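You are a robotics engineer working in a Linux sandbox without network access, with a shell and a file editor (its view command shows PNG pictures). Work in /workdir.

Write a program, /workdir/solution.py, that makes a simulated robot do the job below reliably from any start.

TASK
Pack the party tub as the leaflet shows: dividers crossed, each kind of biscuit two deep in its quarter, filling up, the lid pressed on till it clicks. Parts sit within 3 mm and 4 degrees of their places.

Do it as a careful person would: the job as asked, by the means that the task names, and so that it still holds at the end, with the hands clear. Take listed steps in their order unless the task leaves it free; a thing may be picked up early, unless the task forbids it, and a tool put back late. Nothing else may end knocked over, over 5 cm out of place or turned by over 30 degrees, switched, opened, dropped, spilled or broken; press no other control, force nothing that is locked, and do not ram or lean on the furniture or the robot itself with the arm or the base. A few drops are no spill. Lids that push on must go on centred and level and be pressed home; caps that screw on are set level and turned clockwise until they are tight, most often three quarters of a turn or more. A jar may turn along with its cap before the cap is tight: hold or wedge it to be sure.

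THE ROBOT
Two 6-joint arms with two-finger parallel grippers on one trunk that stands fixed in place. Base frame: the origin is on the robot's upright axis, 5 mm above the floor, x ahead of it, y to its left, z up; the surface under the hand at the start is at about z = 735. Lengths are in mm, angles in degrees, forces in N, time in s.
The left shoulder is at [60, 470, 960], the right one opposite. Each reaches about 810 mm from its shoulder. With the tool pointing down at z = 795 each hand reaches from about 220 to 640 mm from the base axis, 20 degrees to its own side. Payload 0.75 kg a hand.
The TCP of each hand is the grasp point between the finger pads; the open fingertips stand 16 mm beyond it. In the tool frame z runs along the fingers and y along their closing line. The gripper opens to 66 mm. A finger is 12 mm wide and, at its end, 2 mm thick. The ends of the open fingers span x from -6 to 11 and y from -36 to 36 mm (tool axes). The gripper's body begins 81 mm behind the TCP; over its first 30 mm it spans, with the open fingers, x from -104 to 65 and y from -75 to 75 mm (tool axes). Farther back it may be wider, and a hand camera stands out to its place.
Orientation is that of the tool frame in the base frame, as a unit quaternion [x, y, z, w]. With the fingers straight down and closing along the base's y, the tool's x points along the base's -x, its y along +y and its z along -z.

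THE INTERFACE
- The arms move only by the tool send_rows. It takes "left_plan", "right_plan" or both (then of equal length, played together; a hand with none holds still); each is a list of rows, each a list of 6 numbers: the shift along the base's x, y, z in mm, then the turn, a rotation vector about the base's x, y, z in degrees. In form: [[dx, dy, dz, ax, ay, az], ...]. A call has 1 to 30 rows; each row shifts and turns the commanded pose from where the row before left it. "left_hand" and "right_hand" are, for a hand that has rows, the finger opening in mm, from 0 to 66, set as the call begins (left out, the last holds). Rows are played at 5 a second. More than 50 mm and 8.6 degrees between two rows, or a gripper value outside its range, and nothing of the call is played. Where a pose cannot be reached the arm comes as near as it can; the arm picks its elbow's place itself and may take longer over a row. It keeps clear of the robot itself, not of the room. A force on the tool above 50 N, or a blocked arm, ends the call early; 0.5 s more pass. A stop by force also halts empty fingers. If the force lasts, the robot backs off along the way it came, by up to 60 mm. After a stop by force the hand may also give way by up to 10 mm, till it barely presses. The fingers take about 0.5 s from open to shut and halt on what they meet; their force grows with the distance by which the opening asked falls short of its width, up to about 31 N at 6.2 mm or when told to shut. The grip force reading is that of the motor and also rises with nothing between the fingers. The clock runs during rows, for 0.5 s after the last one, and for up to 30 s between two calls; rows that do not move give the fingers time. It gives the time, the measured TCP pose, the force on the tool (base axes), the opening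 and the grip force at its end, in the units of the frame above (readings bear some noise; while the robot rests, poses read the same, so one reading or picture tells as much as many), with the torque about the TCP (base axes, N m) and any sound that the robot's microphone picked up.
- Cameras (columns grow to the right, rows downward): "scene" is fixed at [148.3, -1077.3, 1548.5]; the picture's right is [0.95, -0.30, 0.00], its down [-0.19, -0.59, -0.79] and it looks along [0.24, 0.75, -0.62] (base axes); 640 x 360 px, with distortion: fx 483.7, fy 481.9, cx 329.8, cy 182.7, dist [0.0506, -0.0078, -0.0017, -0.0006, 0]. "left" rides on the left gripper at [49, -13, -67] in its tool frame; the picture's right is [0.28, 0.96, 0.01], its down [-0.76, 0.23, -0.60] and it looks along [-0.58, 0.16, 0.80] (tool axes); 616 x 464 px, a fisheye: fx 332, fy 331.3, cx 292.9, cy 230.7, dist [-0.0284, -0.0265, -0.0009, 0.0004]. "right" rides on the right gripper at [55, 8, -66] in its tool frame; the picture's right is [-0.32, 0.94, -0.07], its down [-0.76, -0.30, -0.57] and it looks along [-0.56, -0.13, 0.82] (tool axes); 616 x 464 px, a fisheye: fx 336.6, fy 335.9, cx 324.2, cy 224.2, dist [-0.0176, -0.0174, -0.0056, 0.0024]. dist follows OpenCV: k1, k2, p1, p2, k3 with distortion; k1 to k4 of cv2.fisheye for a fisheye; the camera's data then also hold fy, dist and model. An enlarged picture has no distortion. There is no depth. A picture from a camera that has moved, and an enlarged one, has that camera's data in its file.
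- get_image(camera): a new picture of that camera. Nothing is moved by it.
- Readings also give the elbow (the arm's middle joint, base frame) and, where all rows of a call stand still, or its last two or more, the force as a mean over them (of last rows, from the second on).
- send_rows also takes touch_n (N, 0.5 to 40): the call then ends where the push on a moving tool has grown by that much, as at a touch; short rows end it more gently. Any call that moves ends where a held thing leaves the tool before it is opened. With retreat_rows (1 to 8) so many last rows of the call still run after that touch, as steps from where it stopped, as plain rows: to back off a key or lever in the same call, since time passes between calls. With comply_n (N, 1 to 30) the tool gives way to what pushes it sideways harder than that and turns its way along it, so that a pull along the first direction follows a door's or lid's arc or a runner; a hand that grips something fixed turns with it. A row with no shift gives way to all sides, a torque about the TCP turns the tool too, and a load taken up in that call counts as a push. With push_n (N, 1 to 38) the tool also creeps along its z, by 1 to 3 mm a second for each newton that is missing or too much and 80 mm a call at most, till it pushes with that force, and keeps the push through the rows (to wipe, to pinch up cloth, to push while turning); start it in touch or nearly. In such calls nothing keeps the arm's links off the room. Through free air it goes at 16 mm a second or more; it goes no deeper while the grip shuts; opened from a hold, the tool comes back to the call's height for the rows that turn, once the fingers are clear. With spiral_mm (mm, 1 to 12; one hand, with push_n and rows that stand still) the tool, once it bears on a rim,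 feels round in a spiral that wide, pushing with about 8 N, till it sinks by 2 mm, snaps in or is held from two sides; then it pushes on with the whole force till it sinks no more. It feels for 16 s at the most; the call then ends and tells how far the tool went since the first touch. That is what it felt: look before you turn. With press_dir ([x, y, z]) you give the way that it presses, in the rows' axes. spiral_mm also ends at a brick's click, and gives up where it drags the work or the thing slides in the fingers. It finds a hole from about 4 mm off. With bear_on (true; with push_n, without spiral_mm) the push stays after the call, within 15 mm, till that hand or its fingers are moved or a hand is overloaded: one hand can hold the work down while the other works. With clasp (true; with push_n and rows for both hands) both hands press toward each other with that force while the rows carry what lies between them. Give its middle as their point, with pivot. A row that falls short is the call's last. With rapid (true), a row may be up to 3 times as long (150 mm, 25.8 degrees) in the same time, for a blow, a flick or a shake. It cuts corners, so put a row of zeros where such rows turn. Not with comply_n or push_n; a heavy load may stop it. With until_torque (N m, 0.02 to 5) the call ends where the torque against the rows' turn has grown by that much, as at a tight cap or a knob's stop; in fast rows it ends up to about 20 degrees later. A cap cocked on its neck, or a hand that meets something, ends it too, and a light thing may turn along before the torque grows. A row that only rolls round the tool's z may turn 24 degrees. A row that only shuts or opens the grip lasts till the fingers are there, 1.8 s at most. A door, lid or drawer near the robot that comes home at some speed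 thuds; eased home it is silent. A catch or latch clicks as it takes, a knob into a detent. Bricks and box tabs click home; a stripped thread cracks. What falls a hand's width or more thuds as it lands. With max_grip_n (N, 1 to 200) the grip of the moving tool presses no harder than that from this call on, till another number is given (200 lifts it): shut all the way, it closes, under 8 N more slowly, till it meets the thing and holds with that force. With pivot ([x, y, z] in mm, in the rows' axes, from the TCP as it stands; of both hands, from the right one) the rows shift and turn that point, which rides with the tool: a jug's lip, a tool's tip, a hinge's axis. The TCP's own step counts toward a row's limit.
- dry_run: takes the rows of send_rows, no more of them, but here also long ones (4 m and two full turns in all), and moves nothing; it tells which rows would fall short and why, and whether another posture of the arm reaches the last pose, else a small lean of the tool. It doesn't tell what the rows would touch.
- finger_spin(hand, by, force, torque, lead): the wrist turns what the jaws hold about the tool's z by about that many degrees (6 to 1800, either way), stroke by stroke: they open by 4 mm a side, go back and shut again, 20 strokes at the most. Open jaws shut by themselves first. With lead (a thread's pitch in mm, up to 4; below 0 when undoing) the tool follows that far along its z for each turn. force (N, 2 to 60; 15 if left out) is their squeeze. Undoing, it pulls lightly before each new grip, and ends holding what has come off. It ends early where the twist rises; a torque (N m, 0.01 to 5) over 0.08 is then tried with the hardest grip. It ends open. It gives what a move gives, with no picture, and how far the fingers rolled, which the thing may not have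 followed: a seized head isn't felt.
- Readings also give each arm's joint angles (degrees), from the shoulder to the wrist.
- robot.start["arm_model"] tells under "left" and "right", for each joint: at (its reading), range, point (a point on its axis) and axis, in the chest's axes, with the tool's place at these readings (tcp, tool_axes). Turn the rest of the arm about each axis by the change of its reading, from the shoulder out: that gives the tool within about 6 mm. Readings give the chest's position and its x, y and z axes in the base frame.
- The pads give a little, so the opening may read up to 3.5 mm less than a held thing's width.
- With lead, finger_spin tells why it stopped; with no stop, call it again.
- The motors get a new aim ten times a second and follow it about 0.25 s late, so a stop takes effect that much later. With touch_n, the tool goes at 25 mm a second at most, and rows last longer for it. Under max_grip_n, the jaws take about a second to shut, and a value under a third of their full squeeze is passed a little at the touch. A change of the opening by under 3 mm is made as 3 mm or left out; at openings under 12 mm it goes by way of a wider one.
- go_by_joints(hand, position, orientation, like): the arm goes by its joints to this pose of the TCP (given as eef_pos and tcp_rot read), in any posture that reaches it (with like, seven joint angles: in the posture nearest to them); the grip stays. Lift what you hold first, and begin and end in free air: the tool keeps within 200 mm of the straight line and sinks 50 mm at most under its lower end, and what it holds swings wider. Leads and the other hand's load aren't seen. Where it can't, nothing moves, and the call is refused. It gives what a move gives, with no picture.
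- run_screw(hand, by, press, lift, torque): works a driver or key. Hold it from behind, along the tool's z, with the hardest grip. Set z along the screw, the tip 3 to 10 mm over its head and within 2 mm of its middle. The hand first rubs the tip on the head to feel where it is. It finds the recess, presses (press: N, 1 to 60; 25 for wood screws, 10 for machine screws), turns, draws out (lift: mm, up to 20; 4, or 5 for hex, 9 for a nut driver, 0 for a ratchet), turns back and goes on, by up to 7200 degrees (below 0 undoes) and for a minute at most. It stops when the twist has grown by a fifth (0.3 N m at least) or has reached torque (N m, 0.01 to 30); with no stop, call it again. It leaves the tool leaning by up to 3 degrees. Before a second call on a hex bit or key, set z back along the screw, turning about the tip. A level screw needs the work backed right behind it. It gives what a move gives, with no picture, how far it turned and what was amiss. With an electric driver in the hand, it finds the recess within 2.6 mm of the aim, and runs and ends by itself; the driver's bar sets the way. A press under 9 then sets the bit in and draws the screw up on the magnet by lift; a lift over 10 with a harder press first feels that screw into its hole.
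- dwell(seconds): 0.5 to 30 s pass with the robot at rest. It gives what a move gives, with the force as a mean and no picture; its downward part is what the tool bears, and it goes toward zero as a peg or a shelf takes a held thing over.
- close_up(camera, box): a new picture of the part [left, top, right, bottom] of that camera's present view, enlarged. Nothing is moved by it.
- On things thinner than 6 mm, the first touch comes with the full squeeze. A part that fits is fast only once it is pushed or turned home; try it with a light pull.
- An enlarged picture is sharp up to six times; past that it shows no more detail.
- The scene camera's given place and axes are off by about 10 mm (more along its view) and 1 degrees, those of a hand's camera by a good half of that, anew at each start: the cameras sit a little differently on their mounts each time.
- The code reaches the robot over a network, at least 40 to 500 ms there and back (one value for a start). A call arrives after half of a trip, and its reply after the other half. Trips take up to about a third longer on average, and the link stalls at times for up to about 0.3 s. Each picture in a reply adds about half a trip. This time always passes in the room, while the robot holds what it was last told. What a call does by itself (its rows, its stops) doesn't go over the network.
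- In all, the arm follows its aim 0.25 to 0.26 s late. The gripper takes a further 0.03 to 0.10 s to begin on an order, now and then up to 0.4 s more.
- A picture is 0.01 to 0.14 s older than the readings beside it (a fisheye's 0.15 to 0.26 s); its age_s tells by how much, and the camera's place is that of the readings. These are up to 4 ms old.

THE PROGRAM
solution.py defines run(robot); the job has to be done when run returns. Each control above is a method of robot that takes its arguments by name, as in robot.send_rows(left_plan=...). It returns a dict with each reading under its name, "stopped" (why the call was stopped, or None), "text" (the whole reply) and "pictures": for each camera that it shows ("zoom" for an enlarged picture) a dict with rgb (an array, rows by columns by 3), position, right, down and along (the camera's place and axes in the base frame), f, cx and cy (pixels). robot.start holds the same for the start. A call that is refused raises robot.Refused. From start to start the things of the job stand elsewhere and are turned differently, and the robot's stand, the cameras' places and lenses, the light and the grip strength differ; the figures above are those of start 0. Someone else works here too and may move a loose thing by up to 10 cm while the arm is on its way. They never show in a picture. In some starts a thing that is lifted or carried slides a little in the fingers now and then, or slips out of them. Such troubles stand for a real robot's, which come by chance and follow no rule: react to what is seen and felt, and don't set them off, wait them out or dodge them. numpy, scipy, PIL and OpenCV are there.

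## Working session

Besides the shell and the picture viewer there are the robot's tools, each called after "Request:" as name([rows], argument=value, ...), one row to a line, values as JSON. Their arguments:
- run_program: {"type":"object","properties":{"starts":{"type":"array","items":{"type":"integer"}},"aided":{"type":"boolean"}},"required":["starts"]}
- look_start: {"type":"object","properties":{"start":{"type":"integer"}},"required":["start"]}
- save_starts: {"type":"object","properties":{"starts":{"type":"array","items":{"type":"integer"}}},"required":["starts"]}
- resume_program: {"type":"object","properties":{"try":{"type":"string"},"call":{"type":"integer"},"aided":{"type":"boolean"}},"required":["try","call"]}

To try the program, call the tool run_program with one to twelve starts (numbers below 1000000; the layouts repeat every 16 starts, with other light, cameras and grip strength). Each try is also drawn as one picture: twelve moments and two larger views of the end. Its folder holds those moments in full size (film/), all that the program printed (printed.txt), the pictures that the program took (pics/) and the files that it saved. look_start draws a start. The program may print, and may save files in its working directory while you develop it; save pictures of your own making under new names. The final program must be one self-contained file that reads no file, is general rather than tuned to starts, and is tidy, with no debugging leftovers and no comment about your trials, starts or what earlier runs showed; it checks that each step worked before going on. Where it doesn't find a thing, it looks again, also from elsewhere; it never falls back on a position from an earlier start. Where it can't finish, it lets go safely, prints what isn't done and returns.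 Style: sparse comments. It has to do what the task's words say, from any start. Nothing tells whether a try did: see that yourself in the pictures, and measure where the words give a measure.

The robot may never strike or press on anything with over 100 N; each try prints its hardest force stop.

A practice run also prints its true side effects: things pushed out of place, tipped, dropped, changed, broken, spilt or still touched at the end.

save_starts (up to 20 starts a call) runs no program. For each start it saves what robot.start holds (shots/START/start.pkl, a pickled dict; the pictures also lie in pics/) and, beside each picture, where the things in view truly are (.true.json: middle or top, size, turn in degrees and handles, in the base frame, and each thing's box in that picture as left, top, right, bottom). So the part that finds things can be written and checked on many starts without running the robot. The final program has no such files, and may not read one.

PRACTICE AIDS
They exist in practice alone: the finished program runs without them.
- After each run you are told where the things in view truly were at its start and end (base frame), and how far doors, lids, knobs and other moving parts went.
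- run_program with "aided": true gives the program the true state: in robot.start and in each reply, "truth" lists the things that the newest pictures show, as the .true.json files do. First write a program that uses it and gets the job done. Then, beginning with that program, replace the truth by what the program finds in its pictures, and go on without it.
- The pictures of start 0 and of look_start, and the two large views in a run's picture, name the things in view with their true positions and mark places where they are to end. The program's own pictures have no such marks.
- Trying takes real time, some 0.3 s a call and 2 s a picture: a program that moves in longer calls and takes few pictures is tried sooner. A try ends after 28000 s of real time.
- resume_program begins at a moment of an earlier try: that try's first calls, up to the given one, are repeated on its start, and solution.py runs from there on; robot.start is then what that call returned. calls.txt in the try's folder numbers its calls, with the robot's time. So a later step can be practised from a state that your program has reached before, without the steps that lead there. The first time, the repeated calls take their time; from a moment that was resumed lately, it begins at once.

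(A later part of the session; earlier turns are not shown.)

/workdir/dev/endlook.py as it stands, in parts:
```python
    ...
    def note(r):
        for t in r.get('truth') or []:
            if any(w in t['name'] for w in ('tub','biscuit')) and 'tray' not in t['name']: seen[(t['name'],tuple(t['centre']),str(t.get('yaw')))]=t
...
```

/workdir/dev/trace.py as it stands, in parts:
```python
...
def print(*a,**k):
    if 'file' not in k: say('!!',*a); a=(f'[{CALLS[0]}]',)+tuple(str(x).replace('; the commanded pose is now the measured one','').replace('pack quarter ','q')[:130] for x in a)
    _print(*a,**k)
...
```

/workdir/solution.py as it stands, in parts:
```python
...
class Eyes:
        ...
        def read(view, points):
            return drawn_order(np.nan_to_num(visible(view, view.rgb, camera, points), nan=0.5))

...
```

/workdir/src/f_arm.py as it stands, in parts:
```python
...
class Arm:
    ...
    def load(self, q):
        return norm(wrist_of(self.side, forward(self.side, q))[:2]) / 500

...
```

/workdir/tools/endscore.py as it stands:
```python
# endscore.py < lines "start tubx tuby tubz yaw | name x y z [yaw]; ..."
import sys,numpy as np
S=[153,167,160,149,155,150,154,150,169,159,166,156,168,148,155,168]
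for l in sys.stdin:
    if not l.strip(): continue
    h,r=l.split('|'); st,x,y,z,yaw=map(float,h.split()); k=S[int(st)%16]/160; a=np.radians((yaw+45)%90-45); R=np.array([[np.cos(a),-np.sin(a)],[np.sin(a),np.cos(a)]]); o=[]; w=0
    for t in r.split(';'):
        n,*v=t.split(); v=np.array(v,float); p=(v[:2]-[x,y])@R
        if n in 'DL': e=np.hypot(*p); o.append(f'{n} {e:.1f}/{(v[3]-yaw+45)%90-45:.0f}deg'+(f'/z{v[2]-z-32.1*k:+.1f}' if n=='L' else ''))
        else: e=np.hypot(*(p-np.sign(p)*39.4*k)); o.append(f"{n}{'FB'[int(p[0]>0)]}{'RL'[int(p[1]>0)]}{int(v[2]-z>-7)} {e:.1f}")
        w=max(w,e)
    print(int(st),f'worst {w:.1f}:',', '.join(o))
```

```bash
cd /workdir && md5sum solution.py && python3 tools/endscore.py <<'E'
175 437 -221 759 -98 | D 437 -221 756 -98; D 438 -221 756 172; c 483 -187 745; c 484 -186 757; p 470 -267 745; p 474 -268 757; s 390 -256 745; s 390 -256 757; b 403 -174 745; b 401 -175 757; L 437 -221 793 172
176 382 -62 757 -98 | D 382 -62 755 -98; D 382 -61 755 172; p 425 -28 744; p 424 -29 756; c 413 -104 744; c 414 -103 756; s 341 -94 744; s 341 -94 756; b 351 -18 756; b 351 -20 744; L 382 -62 788 -98
177 399 -346 760 -95 | D 399 -346 757 -95; D 399 -346 757 174; p 444 -309 758; p 443 -310 746; c 435 -390 746; c 437 -390 758; s 355 -382 746; s 355 -384 758; b 363 -301 758; b 362 -303 746; L 399 -346 794 -5
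178 313 -282 756 -96 | D 314 -282 754 -96; D 314 -282 754 174; p 357 -246 743; p 356 -247 755; c 347 -325 755; c 348 -325 743; s 270 -317 755; b 278 -238 755; b 280 -238 743; L 313 -282 789 -96
179 487 -115 769 -84 | D 487 -115 767 -84; D 487 -114 767 -174; c 520 -75 768; p 529 -147 768; p 529 -147 757; s 455 -154 768; s 456 -153 757; b 448 -82 768; b 448 -83 757; L 487 -115 799 6
180 422 -44 761 -100 | D 422 -44 759 80; D 422 -44 759 170; c 465 -12 760; p 453 -88 760; p 454 -87 748; s 378 -74 748; s 377 -75 760; b 392 1 748; b 391 -1 760; L 422 -44 793 80
181 420 -35 763 -67 | D 420 -35 761 -67; D 420 -35 761 23; p 442 14 762; p 441 13 750; c 468 -54 762; c 469 -54 750; s 401 -85 762; s 400 -83 750; b 372 -15 750; b 372 -15 762; L 420 -35 794 -67
182 328 -246 772 -103 | D 328 -246 769 -103; D 328 -246 769 166; c 373 -217 759; c 373 -218 770; p 357 -292 770; p 356 -292 759; s 282 -274 770; s 282 -275 759; b 301 -201 759; b 300 -202 770; L 328 -246 803 -13
185 401 -206 764 -97 | D 401 -206 762 -97; D 401 -207 762 173; p 444 -171 751; p 445 -171 763; c 433 -249 763; c 436 -249 751; s 356 -239 751; s 358 -239 763; b 368 -162 763; b 367 -162 751; L 401 -206 797 -7
186 403 -182 767 -68 | D 403 -182 764 -68; D 404 -182 764 -158; c 427 -128 765; c 424 -128 753; p 456 -204 765; s 380 -234 765; b 350 -159 765; b 350 -159 753; L 403 -182 801 -68
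E
for s in 175 176 177 178 179 180 181 182 183 184 185 186; do echo -n "$s: "; grep -ciE "snap|click" runs/066_start$s/calls.txt; done; tail -5 runs/066_start183/calls.txt | cut -c1-200; cat dev/endlook.py
```

```text
566d54bc585dbc4a06b859f9b702c2e0  solution.py
175 worst 2.3: D 0.0/0deg, D 1.0/0deg, cBL0 1.4, cBL1 0.3, pBR0 2.3, pBR1 1.8, sFR0 0.3, sFR1 0.3, bFL0 1.2, bFL1 1.1, L 0.0/0deg/z+0.3
176 worst 2.0: D 0.0/0deg, D 1.0/0deg, pBL0 2.0, pBL1 1.1, cBR0 1.2, cBR1 1.6, sFR0 1.6, sFR1 1.6, bFL1 1.8, bFL0 1.2, L 0.0/0deg/z+0.3
177 worst 1.6: D 0.0/0deg, D 0.0/-1deg, pBL1 0.6, pBL0 1.5, cBR0 1.5, cBR1 0.8, sFR0 1.5, sFR1 0.8, bFL1 1.5, bFL0 1.6, L 0.0/0deg/z+0.5
178 worst 2.2: D 1.0/0deg, D 1.0/0deg, pBL0 1.2, pBL1 0.3, cBR1 1.1, cBR0 0.3, sFR1 0.3, bFL1 0.7, bFL0 2.2, L 0.0/0deg/z+0.9
179 worst 2.9: D 0.0/0deg, D 1.0/0deg, cBL1 0.5, pBR1 1.8, pBR0 1.8, sFR1 1.5, sFR0 2.9, bFL1 1.4, bFL0 1.5, L 0.0/0deg/z+0.1
180 worst 1.6: D 0.0/0deg, D 0.0/0deg, cBL1 1.6, pBR1 0.2, pBR0 1.6, sFR0 1.0, sFR1 0.8, bFL0 1.2, bFL1 1.2, L 0.0/0deg/z+0.9
181 worst 2.5: D 0.0/0deg, D 0.0/0deg, pBL1 2.5, pBL0 1.5, cBR1 0.7, cBR0 0.8, sFR1 1.7, sFR0 0.6, bFL0 0.6, bFL1 0.6, L 0.0/0deg/z+0.9
182 worst 1.5: D 0.0/0deg, D 0.0/-1deg, cBL0 0.8, cBL1 0.6, pBR1 0.8, pBR0 0.7, sFR1 0.7, sFR0 0.8, bFL0 1.5, bFL1 1.5, L 0.0/0deg/z+0.1
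185 worst 2.2: D 0.0/0deg, D 1.0/0deg, pBL0 1.1, pBL1 1.0, cBR1 2.2, cBR0 1.1, sFR0 1.7, sFR1 1.3, bFL1 1.2, bFL0 0.4, L 0.0/0deg/z+1.1
186 worst 1.8: D 0.0/0deg, D 1.0/0deg, cBL1 1.6, cBL0 1.8, pBR1 0.6, sFR1 1.3, bFL1 0.5, bFL0 0.5, L 0.0/0deg/z+0.7
175: 0
176: 0
177: 0
178: 0
179: 0
180: 0
181: 0
182: 0
183: 0
184: 0
185: 0
186: 0
512 982.6 s send_rows
513 985.5 s send_rows
514 988.4 s send_rows
515 991.8 s send_rows
516 994.9 s send_rows
"""Look-only: views the finished tub from several sides and prints each part's error from the practice truth."""
import numpy as np
def run(robot):
    seen={}; r=robot.start
    def note(r):
        for t in r.get('truth') or []:
            if any(w in t['name'] for w in ('tub','biscuit')) and 'tray' not in t['name']: seen[(t['name'],tuple(t['centre']),str(t.get('yaw')))]=t
    note(r); note(robot.get_image(camera='scene')); note(robot.get_image(camera='right'))
    r=robot.send_rows(left_plan=[[0]*6],right_plan=[[0]*6],left_hand=66,right_hand=66)
    tub=next(t for t in seen.values() if t['name']=='party tub'); c=np.array(tub['centre'])
    for side,s in (('left',1),('right',-1)):
        home=p=np.array(r[side+'_eef_pos'])
        for goal in (c+[20,s*130,190],c+[-70,s*130,190],home):
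            goal=np.maximum(goal,[270,-999,0]); n=int(np.linalg.norm(goal-p)/30)+1
            robot.send_rows(**{side+'_plan':[list((goal-p)/n)+[0,0,0]]*n}); p=goal
            note(robot.get_image(camera=side))
    key='yaw'
    k=max(tub['size'])/160; a=np.radians((tub[key]+45)%90-45); R=np.array([[np.cos(a),-np.sin(a)],[np.sin(a),np.cos(a)]]); out=[]
    for t in sorted(seen.values(),key=lambda t:(t['name'],t['centre'][2])):
        v=np.array(t['centre'])-c; p=v[:2]@R
        if 'biscuit' in t['name']: out.append(f"{t['name'][0]}{'FB'[int(p[0]>0)]}{'RL'[int(p[1]>0)]} {np.hypot(*(p-np.sign(p)*39.4*k)):.1f} z{v[2]:.0f} {t['size']} {t['foot_top_z']} t{t['tilt']}")
        else: out.append(f"{t['name'][4:]} {np.hypot(*p):.1f} {(t[key]-tub[key]+45)%90-45:.0f}deg z{v[2]:.0f}")
    print(f'k {k:.3f};','; '.join(out))
```

View /workdir/runs/066_start183/film.png

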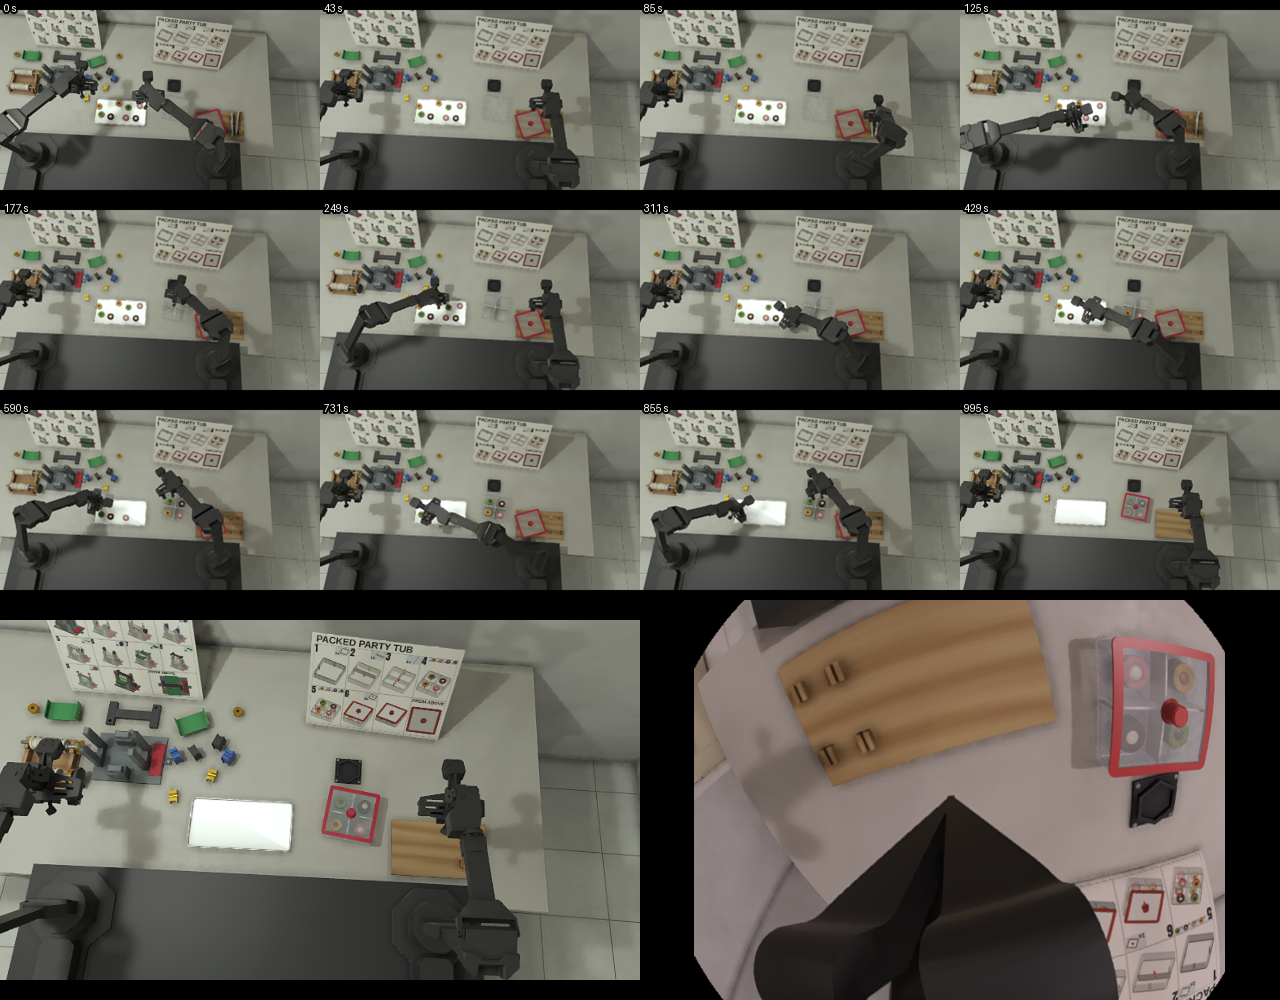

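```bash
cd /workdir && md5sum final_066.py && cp dev/endlook.py solution.py
```

```text
566d54bc585dbc4a06b859f9b702c2e0  final_066.py
```

Request:
resume_program(try="066_start183", call=516, aided=true)

```text
start 183: the program crashed; ended at 998 s after 3 calls; force stops 0; side effects: none; picture: runs/067_start183/film.png
truly, at the start (base frame, mm): party tub middle [374.0, -251.0, 769.0], turned -99.0 degrees; tub divider middle [292.0, -584.0, 770.0], turned 180.0 degrees; tub divider middle [301.0, -615.0, 770.0], turned 172.0 degrees; pandan biscuit middle [314.0, 183.0, 756.0], turned -94.0 degrees; pandan biscuit middle [366.0, 27.0, 756.0], turned 0.0 degrees; chocolate biscuit middle [302.0, -23.0, 756.0], turned 72.0 degrees; chocolate biscuit middle [304.0, 127.0, 756.0], turned 37.0 degrees; strawberry biscuit middle [302.0, 36.0, 756.0], turned 152.0 degrees; strawberry biscuit middle [379.0, -41.0, 756.0], turned -111.0 degrees; butter biscuit middle [363.0, 202.0, 756.0], turned 7.0 degrees; butter biscuit middle [388.0, 87.0, 756.0], turned 157.0 degrees; tub lid middle [292.0, -463.0, 769.0], turned -161.0 degrees; lower bearing block middle [410.0, 283.0, 756.0], turned -80.0 degrees; lower bearing block middle [484.0, 176.0, 756.0], turned -102.0 degrees; biscuit tray middle [335.0, 72.0, 752.0], turned -90.0 degrees; upper bearing block middle [552.0, 232.0, 767.0], turned -51.0 degrees
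truly, at the end (base frame, mm): 
Traceback (most recent call last):
  File "solution.py", line 10, in run
    tub=next(t for t in seen.values() if t['name']=='party tub'); c=np.array(tub['centre'])
StopIteration
```

Request:
resume_program(try="066_start184", call=496, aided=true)

```text
start 184: the program crashed; ended at 802 s after 3 calls; force stops 0; side effects: none; picture: runs/068_start184/film.png
truly, at the start (base frame, mm): party tub middle [472.0, -197.0, 766.0], turned -73.0 degrees; tub divider middle [499.0, -559.0, 767.0], turned 158.0 degrees; tub divider middle [494.0, -627.0, 767.0], turned -178.0 degrees; pandan biscuit middle [355.0, -45.0, 752.0], turned -145.0 degrees; pandan biscuit middle [404.0, 99.0, 752.0], turned -150.0 degrees; chocolate biscuit middle [329.0, 151.0, 752.0], turned -147.0 degrees; chocolate biscuit middle [415.0, 190.0, 752.0], turned 60.0 degrees; strawberry biscuit middle [339.0, 88.0, 752.0], turned 22.0 degrees; strawberry biscuit middle [335.0, 17.0, 752.0], turned 159.0 degrees; butter biscuit middle [425.0, 45.0, 752.0], turned -148.0 degrees; butter biscuit middle [421.0, -45.0, 752.0], turned 81.0 degrees; tub lid middle [477.0, -420.0, 766.0], turned 97.0 degrees; biscuit tray middle [387.0, 68.0, 746.0], turned -86.0 degrees; lower bearing block middle [515.0, 206.0, 750.0], turned -60.0 degrees; lower bearing block middle [496.0, 262.0, 750.0], turned -95.0 degrees; middle bearing block middle [580.0, 178.0, 762.0], turned -49.0 degrees
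truly, at the end (base frame, mm): 
Traceback (most recent call last):
  File "solution.py", line 10, in run
    tub=next(t for t in seen.values() if t['name']=='party tub'); c=np.array(tub['centre'])
StopIteration
```

Request:
resume_program(try="066_start186", call=553, aided=true)

```text
start 186: the program ran to its end; ended at 944 s after 15 calls; force stops 0; side effects: none; picture: runs/069_start186/film.png
truly, at the start (base frame, mm): party tub middle [405.0, -177.0, 767.0], turned -68.0 degrees; tub divider middle [460.0, -527.0, 768.0], turned -173.0 degrees; tub divider middle [467.0, -584.0, 768.0], turned 167.0 degrees; chocolate biscuit middle [280.0, 111.0, 753.0], turned -124.0 degrees; chocolate biscuit middle [374.0, -3.0, 753.0], turned -167.0 degrees; pandan biscuit middle [266.0, 195.0, 753.0], turned -110.0 degrees; pandan biscuit middle [311.0, -30.0, 753.0], turned -75.0 degrees; strawberry biscuit middle [354.0, 109.0, 753.0], turned 92.0 degrees; strawberry biscuit middle [300.0, 41.0, 753.0], turned 77.0 degrees; butter biscuit middle [346.0, 188.0, 753.0], turned -106.0 degrees; butter biscuit middle [365.0, 51.0, 753.0], turned -74.0 degrees; tub lid middle [426.0, -407.0, 767.0], turned -80.0 degrees; biscuit tray middle [318.0, 83.0, 748.0], turned -82.0 degrees; lower bearing block middle [433.0, 232.0, 751.0], turned -122.0 degrees; middle bearing block middle [518.0, 249.0, 763.0], turned -80.0 degrees; middle bearing block middle [507.0, 315.0, 763.0], turned -39.0 degrees
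truly, at the end (base frame, mm): party tub middle [403.0, -182.0, 767.0], turned -68.0 degrees; tub divider middle [403.0, -182.0, 764.0], turned -68.0 degrees; tub divider middle [404.0, -182.0, 764.0], turned -158.0 degrees; chocolate biscuit middle [427.0, -128.0, 765.0], turned -170.0 degrees; chocolate biscuit middle [424.0, -128.0, 753.0], turned -168.0 degrees; pandan biscuit middle [456.0, -204.0, 765.0], turned 164.0 degrees; strawberry biscuit middle [380.0, -234.0, 765.0], turned 41.0 degrees; butter biscuit middle [350.0, -159.0, 765.0], turned 138.0 degrees; butter biscuit middle [350.0, -159.0, 753.0], turned 122.0 degrees; tub lid middle [403.0, -182.0, 801.0], turned -68.0 degrees; lid board middle [451.0, -455.0, 753.0], turned -83.0 degrees; handwheel roller middle [287.0, 770.0, 778.0], turned -105.0 degrees; plain roller middle [376.0, 754.0, 778.0], turned -105.0 degrees; lower bearing block middle [434.0, 358.0, 751.0], turned -56.0 degrees; roller rest middle [334.0, 772.0, 762.0], turned -105.0 degrees; bridge bar middle [567.0, 553.0, 748.0], turned -84.0 degrees
k 1.038; bFL 0.5 z-14 [43.0, 43.0, 12.0] [747.0, 759.0] t0; bFL 0.5 z-2 [43.0, 43.0, 12.0] [759.0, 772.0] t0; cBL 1.8 z-14 [43.0, 43.0, 12.0] [747.0, 759.0] t0; cBL 1.6 z-2 [43.0, 43.0, 12.0] [759.0, 772.0] t0; pBR 1.3 z-14 [43.0, 43.0, 12.0] [747.0, 759.0] t0; pBR 0.6 z-2 [43.0, 43.0, 12.0] [759.0, 772.0] t0; y tub 0.0 0deg z0; sFR 1.9 z-14 [43.0, 43.0, 12.0] [747.0, 759.0] t0; sFR 1.3 z-2 [43.0, 43.0, 12.0] [759.0, 772.0] t0; divider 0.0 0deg z-3; divider 1.0 0deg z-3; lid 0.0 0deg z34
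```

Request:
resume_program(try="066_start178", call=568, aided=true)

```text
start 178: the program ran to its end; ended at 1020 s after 15 calls; force stops 0; side effects: none; picture: runs/070_start178/film.png
truly, at the start (base frame, mm): party tub middle [314.0, -282.0, 756.0], turned -96.0 degrees; tub divider middle [251.0, -602.0, 758.0], turned 170.0 degrees; tub divider middle [228.0, -672.0, 758.0], turned 171.0 degrees; pandan biscuit middle [259.0, 87.0, 743.0], turned -112.0 degrees; pandan biscuit middle [286.0, 142.0, 743.0], turned -69.0 degrees; chocolate biscuit middle [300.0, 1.0, 743.0], turned -131.0 degrees; chocolate biscuit middle [261.0, -45.0, 743.0], turned -129.0 degrees; strawberry biscuit middle [242.0, 31.0, 743.0], turned 127.0 degrees; strawberry biscuit middle [313.0, 56.0, 743.0], turned -144.0 degrees; butter biscuit middle [353.0, 145.0, 743.0], turned 74.0 degrees; butter biscuit middle [199.0, -48.0, 743.0], turned 100.0 degrees; tub lid middle [252.0, -474.0, 757.0], turned -107.0 degrees; lower bearing block middle [417.0, 98.0, 742.0], turned -45.0 degrees; biscuit tray middle [271.0, 53.0, 738.0], turned -112.0 degrees; middle bearing block middle [501.0, 119.0, 755.0], turned -96.0 degrees; lid board middle [247.0, -549.0, 743.0], turned -99.0 degrees
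truly, at the end (base frame, mm): party tub middle [313.0, -282.0, 756.0], turned -96.0 degrees; tub divider middle [314.0, -282.0, 754.0], turned -96.0 degrees; tub divider middle [314.0, -282.0, 754.0], turned 174.0 degrees; pandan biscuit middle [357.0, -246.0, 743.0], turned -130.0 degrees; pandan biscuit middle [356.0, -247.0, 755.0], turned -110.0 degrees; chocolate biscuit middle [347.0, -325.0, 755.0], turned -131.0 degrees; chocolate biscuit middle [348.0, -325.0, 743.0], turned 171.0 degrees; strawberry biscuit middle [270.0, -317.0, 743.0], turned -68.0 degrees; strawberry biscuit middle [270.0, -317.0, 755.0], turned 6.0 degrees; butter biscuit middle [278.0, -238.0, 755.0], turned -137.0 degrees; butter biscuit middle [280.0, -238.0, 743.0], turned 15.0 degrees; tub lid middle [313.0, -282.0, 789.0], turned -96.0 degrees; lid board middle [247.0, -549.0, 743.0], turned -99.0 degrees; handwheel roller middle [504.0, 661.0, 771.0], turned -44.0 degrees; roller rest middle [526.0, 706.0, 754.0], turned -44.0 degrees; plain roller middle [565.0, 736.0, 771.0], turned -44.0 degrees
k 1.000; bFL 2.2 z-13 [42.0, 42.0, 12.0] [737.0, 749.0] t0; bFL 0.7 z-1 [42.0, 42.0, 12.0] [749.0, 761.0] t0; cBR 0.3 z-13 [42.0, 42.0, 12.0] [737.0, 749.0] t0; cBR 1.1 z-1 [42.0, 42.0, 12.0] [749.0, 761.0] t0; pBL 1.2 z-13 [42.0, 42.0, 12.0] [737.0, 749.0] t0; pBL 0.3 z-1 [42.0, 42.0, 12.0] [749.0, 761.0] t0; y tub 0.0 0deg z0; sFR 0.3 z-13 [42.0, 42.0, 12.0] [737.0, 749.0] t0; sFR 0.3 z-1 [42.0, 42.0, 12.0] [749.0, 761.0] t0; divider 1.0 0deg z-2; divider 1.0 0deg z-2; lid 0.0 0deg z33
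```

Request:
resume_program(try="066_start179", call=561, aided=true)

```text
start 179: the program ran to its end; ended at 999 s after 15 calls; force stops 0; side effects: none; picture: runs/071_start179/film.png
truly, at the start (base frame, mm): party tub middle [486.0, -114.0, 769.0], turned -84.0 degrees; tub divider middle [628.0, -431.0, 771.0], turned -163.0 degrees; tub divider middle [663.0, -468.0, 771.0], turned -136.0 degrees; chocolate biscuit middle [433.0, 33.0, 757.0], turned 94.0 degrees; chocolate biscuit middle [332.0, 154.0, 757.0], turned -49.0 degrees; pandan biscuit middle [431.0, 150.0, 757.0], turned 166.0 degrees; pandan biscuit middle [410.0, 84.0, 757.0], turned -93.0 degrees; strawberry biscuit middle [399.0, 249.0, 757.0], turned -66.0 degrees; strawberry biscuit middle [347.0, 101.0, 757.0], turned -86.0 degrees; butter biscuit middle [334.0, 217.0, 757.0], turned 6.0 degrees; butter biscuit middle [342.0, 6.0, 757.0], turned -169.0 degrees; tub lid middle [576.0, -302.0, 770.0], turned -21.0 degrees; biscuit tray middle [382.0, 133.0, 752.0], turned -84.0 degrees; lower bearing block middle [508.0, 288.0, 757.0], turned -56.0 degrees; lower bearing block middle [461.0, 365.0, 757.0], turned -35.0 degrees; middle bearing block middle [620.0, 282.0, 769.0], turned -16.0 degrees
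truly, at the end (base frame, mm): party tub middle [487.0, -115.0, 769.0], turned -84.0 degrees; tub divider middle [487.0, -115.0, 767.0], turned -84.0 degrees; tub divider middle [487.0, -114.0, 767.0], turned -174.0 degrees; chocolate biscuit middle [520.0, -75.0, 768.0], turned -160.0 degrees; pandan biscuit middle [529.0, -147.0, 768.0], turned 70.0 degrees; strawberry biscuit middle [455.0, -154.0, 768.0], turned -130.0 degrees; strawberry biscuit middle [456.0, -153.0, 757.0], turned 179.0 degrees; butter biscuit middle [448.0, -82.0, 768.0], turned -14.0 degrees; tub lid middle [487.0, -115.0, 799.0], turned 6.0 degrees; handwheel roller middle [397.0, 759.0, 785.0], turned -66.0 degrees; lower bearing block middle [461.0, 365.0, 757.0], turned -35.0 degrees; middle bearing block middle [528.0, 437.0, 769.0], turned -78.0 degrees; lid board middle [583.0, -383.0, 757.0], turned -47.0 degrees; roller rest middle [434.0, 792.0, 768.0], turned -66.0 degrees; plain roller middle [480.0, 806.0, 785.0], turned -66.0 degrees; lower bearing block middle [508.0, 288.0, 757.0], turned -56.0 degrees
k 0.931; bFL 1.5 z-12 [39.0, 39.0, 11.0] [751.0, 762.0] t0; bFL 1.4 z-1 [39.0, 39.0, 11.0] [762.0, 773.0] t0; cBL 1.4 z-12 [39.0, 39.0, 11.0] [751.0, 762.0] t0; cBL 0.5 z-1 [39.0, 39.0, 11.0] [762.0, 773.0] t0; pBR 1.8 z-12 [39.0, 39.0, 11.0] [751.0, 762.0] t0; pBR 1.8 z-1 [39.0, 39.0, 11.0] [762.0, 773.0] t0; y tub 0.0 0deg z0; sFR 2.9 z-12 [39.0, 39.0, 11.0] [751.0, 762.0] t0; sFR 1.5 z-1 [39.0, 39.0, 11.0] [762.0, 773.0] t0; divider 0.0 0deg z-2; divider 1.0 0deg z-2; lid 0.0 0deg z30
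```

Request:
resume_program(try="066_start180", call=610, aided=true)

```text
start 180: the program ran to its end; ended at 1141 s after 15 calls; force stops 0; side effects: none; picture: runs/072_start180/film.png
truly, at the start (base frame, mm): party tub middle [422.0, -43.0, 761.0], turned -99.0 degrees; tub divider middle [411.0, -379.0, 763.0], turned -166.0 degrees; tub divider middle [423.0, -417.0, 763.0], turned -168.0 degrees; chocolate biscuit middle [423.0, 273.0, 749.0], turned -60.0 degrees; chocolate biscuit middle [352.0, 113.0, 749.0], turned -87.0 degrees; pandan biscuit middle [360.0, 262.0, 749.0], turned -174.0 degrees; pandan biscuit middle [435.0, 133.0, 749.0], turned -25.0 degrees; strawberry biscuit middle [354.0, 178.0, 749.0], turned 18.0 degrees; strawberry biscuit middle [459.0, 323.0, 749.0], turned 61.0 degrees; butter biscuit middle [426.0, 186.0, 749.0], turned 48.0 degrees; butter biscuit middle [365.0, 317.0, 749.0], turned -104.0 degrees; tub lid middle [388.0, -271.0, 762.0], turned 23.0 degrees; biscuit tray middle [403.0, 224.0, 744.0], turned -91.0 degrees; lower bearing block middle [543.0, 363.0, 748.0], turned -88.0 degrees; middle bearing block middle [597.0, 328.0, 760.0], turned -55.0 degrees; lower bearing block middle [475.0, 448.0, 748.0], turned -47.0 degrees
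truly, at the end (base frame, mm): party tub middle [422.0, -44.0, 761.0], turned -100.0 degrees; tub divider middle [422.0, -44.0, 759.0], turned 80.0 degrees; tub divider middle [422.0, -44.0, 759.0], turned 170.0 degrees; chocolate biscuit middle [465.0, -12.0, 760.0], turned -79.0 degrees; chocolate biscuit middle [465.0, -13.0, 748.0], turned -14.0 degrees; pandan biscuit middle [453.0, -88.0, 760.0], turned -150.0 degrees; pandan biscuit middle [454.0, -87.0, 748.0], turned -27.0 degrees; strawberry biscuit middle [378.0, -74.0, 748.0], turned 27.0 degrees; strawberry biscuit middle [377.0, -75.0, 760.0], turned 9.0 degrees; butter biscuit middle [392.0, 1.0, 748.0], turned -147.0 degrees; butter biscuit middle [391.0, -1.0, 760.0], turned -28.0 degrees; tub lid middle [422.0, -44.0, 793.0], turned 80.0 degrees; lower bearing block middle [475.0, 448.0, 748.0], turned -47.0 degrees; lid board middle [394.0, -314.0, 748.0], turned -76.0 degrees; middle bearing block middle [569.0, 430.0, 760.0], turned -115.0 degrees; lower bearing block middle [543.0, 363.0, 748.0], turned -88.0 degrees
k 0.969; bFL 1.2 z-13 [40.0, 40.0, 12.0] [742.0, 754.0] t0; bFL 1.2 z-1 [40.0, 40.0, 12.0] [754.0, 766.0] t0; cBL 1.2 z-13 [40.0, 40.0, 12.0] [742.0, 754.0] t0; cBL 1.6 z-1 [40.0, 40.0, 12.0] [754.0, 766.0] t0; pBR 1.6 z-13 [40.0, 40.0, 12.0] [742.0, 754.0] t0; pBR 0.2 z-1 [40.0, 40.0, 12.0] [754.0, 766.0] t0; y tub 0.0 0deg z0; sFR 1.0 z-13 [40.0, 40.0, 12.0] [742.0, 754.0] t0; sFR 0.8 z-1 [40.0, 40.0, 12.0] [754.0, 766.0] t0; divider 0.0 0deg z-2; divider 0.0 0deg z-2; lid 0.0 0deg z32
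```

```bash
cd /workdir && cp final_066.py solution.py && md5sum solution.py
```

```text
566d54bc585dbc4a06b859f9b702c2e0  solution.py
```

```bash
cd /workdir; cat > dev/v2.py <<'E'
import pickle,glob,os,sys
for f in sorted(glob.glob('runs/0[4-6]*/log.pkl')):
    run=f.split('/')[1]
    if run[:3] not in sys.argv[1:]: continue
    L=pickle.load(open(f,'rb'))
    if not L[0][2].get('truth'): continue
    P=[(n,len(e[2].get('truth') or [])) for n,e in enumerate(L) if 'truth' in e[2]]
    snap=[n for n,e in enumerate(L) if any(w in str(e[2].get('heard')) for w in('snap','click'))]
    print(run,len(L),'snap',snap,'empty',[n for n,c in P if c==0][:12],'last',P[-3:])
E
ls runs | cut -c1-3 | uniq -c | tail -32 | tr '\n' ' '; echo; python3 dev/v2.py 049 053 062 063
```

```text
      8 041       1 042       8 043       1 044       6 045       6 046       1 047       1 048      10 049       6 050       1 051       1 052       6 053       1 054       1 055       8 056      12 057       1 058       1 059       1 060       1 061       6 062       3 063       1 064       1 065      12 066       1 067       1 068       1 069       1 070       1 071       1 072 
049_start120 555 snap [551] empty [] last [(552, 16), (553, 16), (554, 16)]
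049_start121 482 snap [478] empty [] last [(479, 16), (480, 16), (481, 16)]
049_start122 527 snap [523] empty [] last [(524, 16), (525, 16), (526, 16)]
049_start123 642 snap [638] empty [265] last [(639, 16), (640, 16), (641, 15)]
049_start124 522 snap [518] empty [109, 110, 111, 112, 113, 114, 115, 116, 117, 118, 119, 120] last [(519, 16), (520, 16), (521, 16)]
049_start125 632 snap [628] empty [] last [(629, 16), (630, 16), (631, 16)]
049_start126 523 snap [519] empty [] last [(520, 16), (521, 16), (522, 16)]
049_start127 502 snap [498] empty [487, 488, 489, 490, 491, 492] last [(499, 16), (500, 16), (501, 16)]
049_start128 550 snap [546] empty [] last [(547, 16), (548, 16), (549, 16)]
049_start129 475 snap [471] empty [459, 460, 461, 462, 463, 464, 465, 466] last [(472, 16), (473, 15), (474, 14)]
053_start136 749 snap [745] empty [746, 747, 748] last [(746, 0), (747, 0), (748, 0)]
053_start137 710 snap [706] empty [672, 673, 674, 675, 676, 677, 678, 679, 680, 681, 682, 683] last [(707, 16), (708, 16), (709, 16)]
053_start138 618 snap [] empty [] last [(615, 16), (616, 16), (617, 16)]
053_start139 671 snap [667] empty [] last [(668, 16), (669, 16), (670, 15)]
053_start140 846 snap [842] empty [42] last [(843, 16), (844, 16), (845, 16)]
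053_start141 736 snap [] empty [] last [(733, 16), (734, 16), (735, 16)]
062_start162 318 snap [] empty [] last [(315, 16), (316, 16), (317, 16)]
062_start163 796 snap [792] empty [] last [(793, 16), (794, 16), (795, 16)]
062_start165 623 snap [619] empty [] last [(620, 16), (621, 16), (622, 16)]
062_start168 848 snap [844] empty [113, 114, 115, 116, 117, 118, 119, 120, 121, 122, 123, 124] last [(845, 16), (846, 16), (847, 16)]
062_start173 731 snap [727] empty [] last [(728, 16), (729, 16), (730, 16)]
062_start174 677 snap [673] empty [] last [(674, 16), (675, 16), (676, 16)]
063_start162 481 snap [477] empty [] last [(478, 16), (479, 16), (480, 16)]
063_start194 497 snap [493] empty [] last [(494, 16), (495, 16), (496, 16)]
063_start210 523 snap [519] empty [] last [(520, 16), (521, 16), (522, 16)]
```

View /workdir/runs/066_start182/film.png

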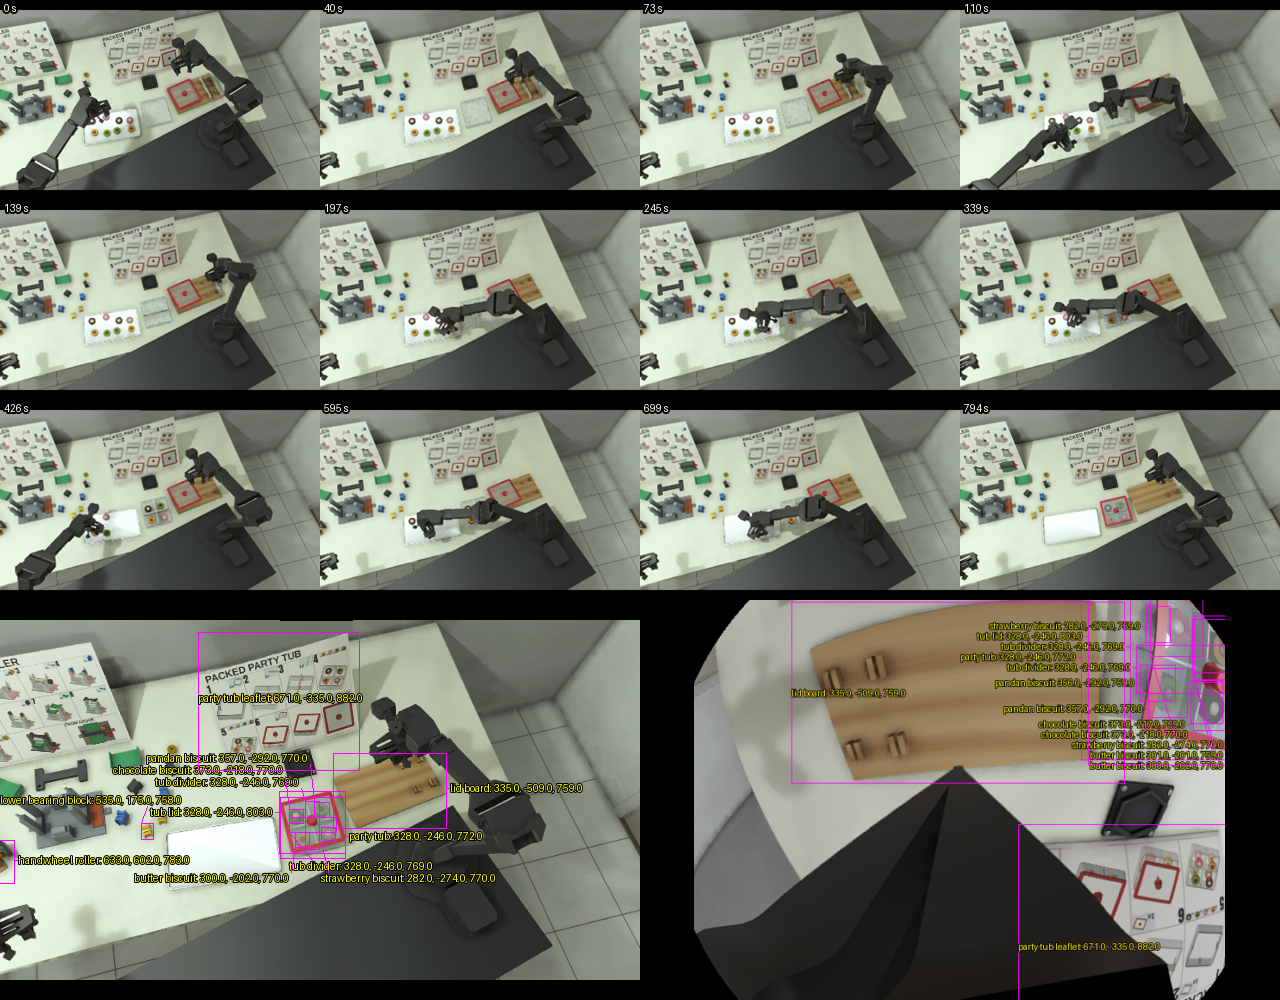

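```bash
cd /workdir && python3 - <<'E'
s=open('dev/endlook.py').read()
s=s.replace("    note(r); note(robot.get_image(camera='scene')); note(robot.get_image(camera='right'))\n",
"    note(r); note(robot.get_image(camera='scene')); note(robot.get_image(camera='right')); print('heard:',r.get('heard'))\n    robot.send_rows(right_plan=[[0,0,10,0,0,0]]*20); robot.send_rows(right_plan=[[0,-25,0,0,0,0]]*9)\n")
open('solution.py','w').write(s)
E
grep -n heard solution.py
```

```text
8:    note(r); note(robot.get_image(camera='scene')); note(robot.get_image(camera='right')); print('heard:',r.get('heard'))
```

Request:
resume_program(try="066_start183", call=513, aided=true)

```text
start 183: the program ran to its end; ended at 1016 s after 17 calls; force stops 0; side effects: none; picture: runs/073_start183/film.png
truly, at the start (base frame, mm): party tub middle [374.0, -251.0, 769.0], turned -99.0 degrees; tub divider middle [292.0, -584.0, 770.0], turned 180.0 degrees; tub divider middle [301.0, -615.0, 770.0], turned 172.0 degrees; pandan biscuit middle [314.0, 183.0, 756.0], turned -94.0 degrees; pandan biscuit middle [366.0, 27.0, 756.0], turned 0.0 degrees; chocolate biscuit middle [302.0, -23.0, 756.0], turned 72.0 degrees; chocolate biscuit middle [304.0, 127.0, 756.0], turned 37.0 degrees; strawberry biscuit middle [302.0, 36.0, 756.0], turned 152.0 degrees; strawberry biscuit middle [379.0, -41.0, 756.0], turned -111.0 degrees; butter biscuit middle [363.0, 202.0, 756.0], turned 7.0 degrees; butter biscuit middle [388.0, 87.0, 756.0], turned 157.0 degrees; tub lid middle [292.0, -463.0, 769.0], turned -161.0 degrees; lower bearing block middle [410.0, 283.0, 756.0], turned -80.0 degrees; lower bearing block middle [484.0, 176.0, 756.0], turned -102.0 degrees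; biscuit tray middle [335.0, 72.0, 752.0], turned -90.0 degrees; upper bearing block middle [552.0, 232.0, 767.0], turned -51.0 degrees
truly, at the end (base frame, mm): party tub middle [374.0, -253.0, 769.0], turned -99.0 degrees; tub divider middle [375.0, -253.0, 767.0], turned -99.0 degrees; tub divider middle [375.0, -253.0, 767.0], turned 171.0 degrees; pandan biscuit middle [416.0, -222.0, 768.0], turned -177.0 degrees; chocolate biscuit middle [407.0, -295.0, 768.0], turned -84.0 degrees; strawberry biscuit middle [332.0, -283.0, 768.0], turned 78.0 degrees; butter biscuit middle [345.0, -210.0, 768.0], turned 58.0 degrees; butter biscuit middle [343.0, -210.0, 756.0], turned 109.0 degrees; tub lid middle [374.0, -253.0, 799.0], turned 171.0 degrees; handwheel roller middle [451.0, 652.0, 785.0], turned -93.0 degrees; lid board middle [292.0, -518.0, 756.0], turned -90.0 degrees; roller rest middle [498.0, 665.0, 767.0], turned -93.0 degrees; plain roller middle [546.0, 656.0, 785.0], turned -93.0 degrees; lower bearing block middle [410.0, 283.0, 756.0], turned -80.0 degrees; dough chute middle [669.0, 656.0, 765.0], turned -90.0 degrees; middle bearing block middle [538.0, 289.0, 768.0], turned -59.0 degrees
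heard: snap
k 0.938; bFL 1.3 z-13 [39.0, 39.0, 11.0] [751.0, 762.0] t0; bFL 0.8 z-1 [39.0, 39.0, 11.0] [762.0, 773.0] t0; cBR 1.3 z-13 [39.0, 39.0, 11.0] [751.0, 762.0] t0; cBR 0.4 z-13 [39.0, 39.0, 11.0] [751.0, 762.0] t0; cBR 0.8 z-13 [39.0, 39.0, 11.0] [751.0, 762.0] t0; cBR 1.5 z-1 [39.0, 39.0, 11.0] [762.0, 773.0] t0; pBL 0.8 z-13 [39.0, 39.0, 11.0] [751.0, 762.0] t0; pBL 1.4 z-13 [39.0, 39.0, 11.0] [751.0, 762.0] t0; pBL 1.4 z-1 [39.0, 39.0, 11.0] [762.0, 773.0] t0; y tub 0.0 0deg z0; y tub 1.4 0deg z0; sFR 0.4 z-13 [39.0, 39.0, 11.0] [751.0, 762.0] t0; sFR 0.4 z-1 [39.0, 39.0, 11.0] [762.0, 773.0] t0; sFR 0.8 z-1 [39.0, 39.0, 11.0] [762.0, 773.0] t0; divider 0.0 0deg z-2; divider 0.0 0deg z-2; divider 1.0 0deg z-2; divider 1.0 0deg z-2; lid 0.0 0deg z30; lid 1.4 0deg z30
```

Request:
resume_program(try="066_start184", call=493, aided=true)

```text
start 184: the program ran to its end; ended at 816 s after 17 calls; force stops 0; side effects: none; picture: runs/074_start184/film.png
truly, at the start (base frame, mm): party tub middle [472.0, -197.0, 766.0], turned -73.0 degrees; tub divider middle [499.0, -559.0, 767.0], turned 158.0 degrees; tub divider middle [494.0, -627.0, 767.0], turned -178.0 degrees; pandan biscuit middle [355.0, -45.0, 752.0], turned -145.0 degrees; pandan biscuit middle [404.0, 99.0, 752.0], turned -150.0 degrees; chocolate biscuit middle [329.0, 151.0, 752.0], turned -147.0 degrees; chocolate biscuit middle [415.0, 190.0, 752.0], turned 60.0 degrees; strawberry biscuit middle [339.0, 88.0, 752.0], turned 22.0 degrees; strawberry biscuit middle [335.0, 17.0, 752.0], turned 159.0 degrees; butter biscuit middle [425.0, 45.0, 752.0], turned -148.0 degrees; butter biscuit middle [421.0, -45.0, 752.0], turned 81.0 degrees; tub lid middle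 [477.0, -420.0, 766.0], turned 97.0 degrees; biscuit tray middle [387.0, 68.0, 746.0], turned -86.0 degrees; lower bearing block middle [515.0, 206.0, 750.0], turned -60.0 degrees; lower bearing block middle [496.0, 262.0, 750.0], turned -95.0 degrees; middle bearing block middle [580.0, 178.0, 762.0], turned -49.0 degrees
truly, at the end (base frame, mm): party tub middle [468.0, -198.0, 766.0], turned -73.0 degrees; tub divider middle [468.0, -199.0, 763.0], turned -73.0 degrees; tub divider middle [468.0, -199.0, 763.0], turned -163.0 degrees; pandan biscuit middle [496.0, -146.0, 764.0], turned 102.0 degrees; chocolate biscuit middle [520.0, -227.0, 764.0], turned 29.0 degrees; strawberry biscuit middle [441.0, -251.0, 764.0], turned 6.0 degrees; strawberry biscuit middle [440.0, -249.0, 752.0], turned 159.0 degrees; butter biscuit middle [417.0, -171.0, 764.0], turned 164.0 degrees; butter biscuit middle [416.0, -172.0, 752.0], turned 51.0 degrees; tub lid middle [468.0, -198.0, 800.0], turned 107.0 degrees; lid board middle [487.0, -480.0, 752.0], turned -85.0 degrees; handwheel roller middle [479.0, 667.0, 777.0], turned -70.0 degrees; roller rest middle [515.0, 697.0, 761.0], turned -70.0 degrees; plain roller middle [561.0, 707.0, 777.0], turned -70.0 degrees; lower bearing block middle [496.0, 262.0, 750.0], turned -95.0 degrees
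heard: snap
k 1.056; bFL 1.6 z-14 [44.0, 44.0, 13.0] [745.0, 758.0] t0; bFL 7.6 z-14 [44.0, 44.0, 13.0] [745.0, 758.0] t0; bFL 0.4 z-2 [44.0, 44.0, 13.0] [758.0, 771.0] t0; bFL 6.2 z-2 [44.0, 44.0, 13.0] [758.0, 771.0] t0; cBR 1.6 z-14 [44.0, 44.0, 13.0] [745.0, 758.0] t0; cBR 6.1 z-14 [44.0, 44.0, 13.0] [745.0, 758.0] t0; cBR 0.4 z-2 [44.0, 44.0, 13.0] [758.0, 771.0] t0; cBR 7.4 z-2 [44.0, 44.0, 13.0] [758.0, 771.0] t0; pBL 1.2 z-14 [44.0, 44.0, 13.0] [745.0, 758.0] t0; pBL 8.3 z-14 [44.0, 44.0, 13.0] [745.0, 758.0] t0; pBL 0.4 z-2 [44.0, 44.0, 13.0] [758.0, 771.0] t0; pBL 6.4 z-2 [44.0, 44.0, 13.0] [758.0, 771.0] t0; y tub 0.0 0deg z0; y tub 6.7 0deg z0; sFR 1.0 z-14 [44.0, 44.0, 13.0] [745.0, 758.0] t0; sFR 6.7 z-14 [44.0, 44.0, 13.0] [745.0, 758.0] t0; sFR 0.6 z-2 [44.0, 44.0, 13.0] [758.0, 771.0] t0; sFR 6.7 z-2 [44.0, 44.0, 13.0] [758.0, 771.0] t0; divider 0.0 0deg z-3; divider 0.0 0deg z-3; divider 7.2 0deg z-3; divider 7.2 0deg z-3; lid 0.0 0deg z34; lid 6.7 0deg z34
```

```bash
cd /workdir && cp final_066.py solution.py && md5sum solution.py
```

```text
566d54bc585dbc4a06b859f9b702c2e0  solution.py
```

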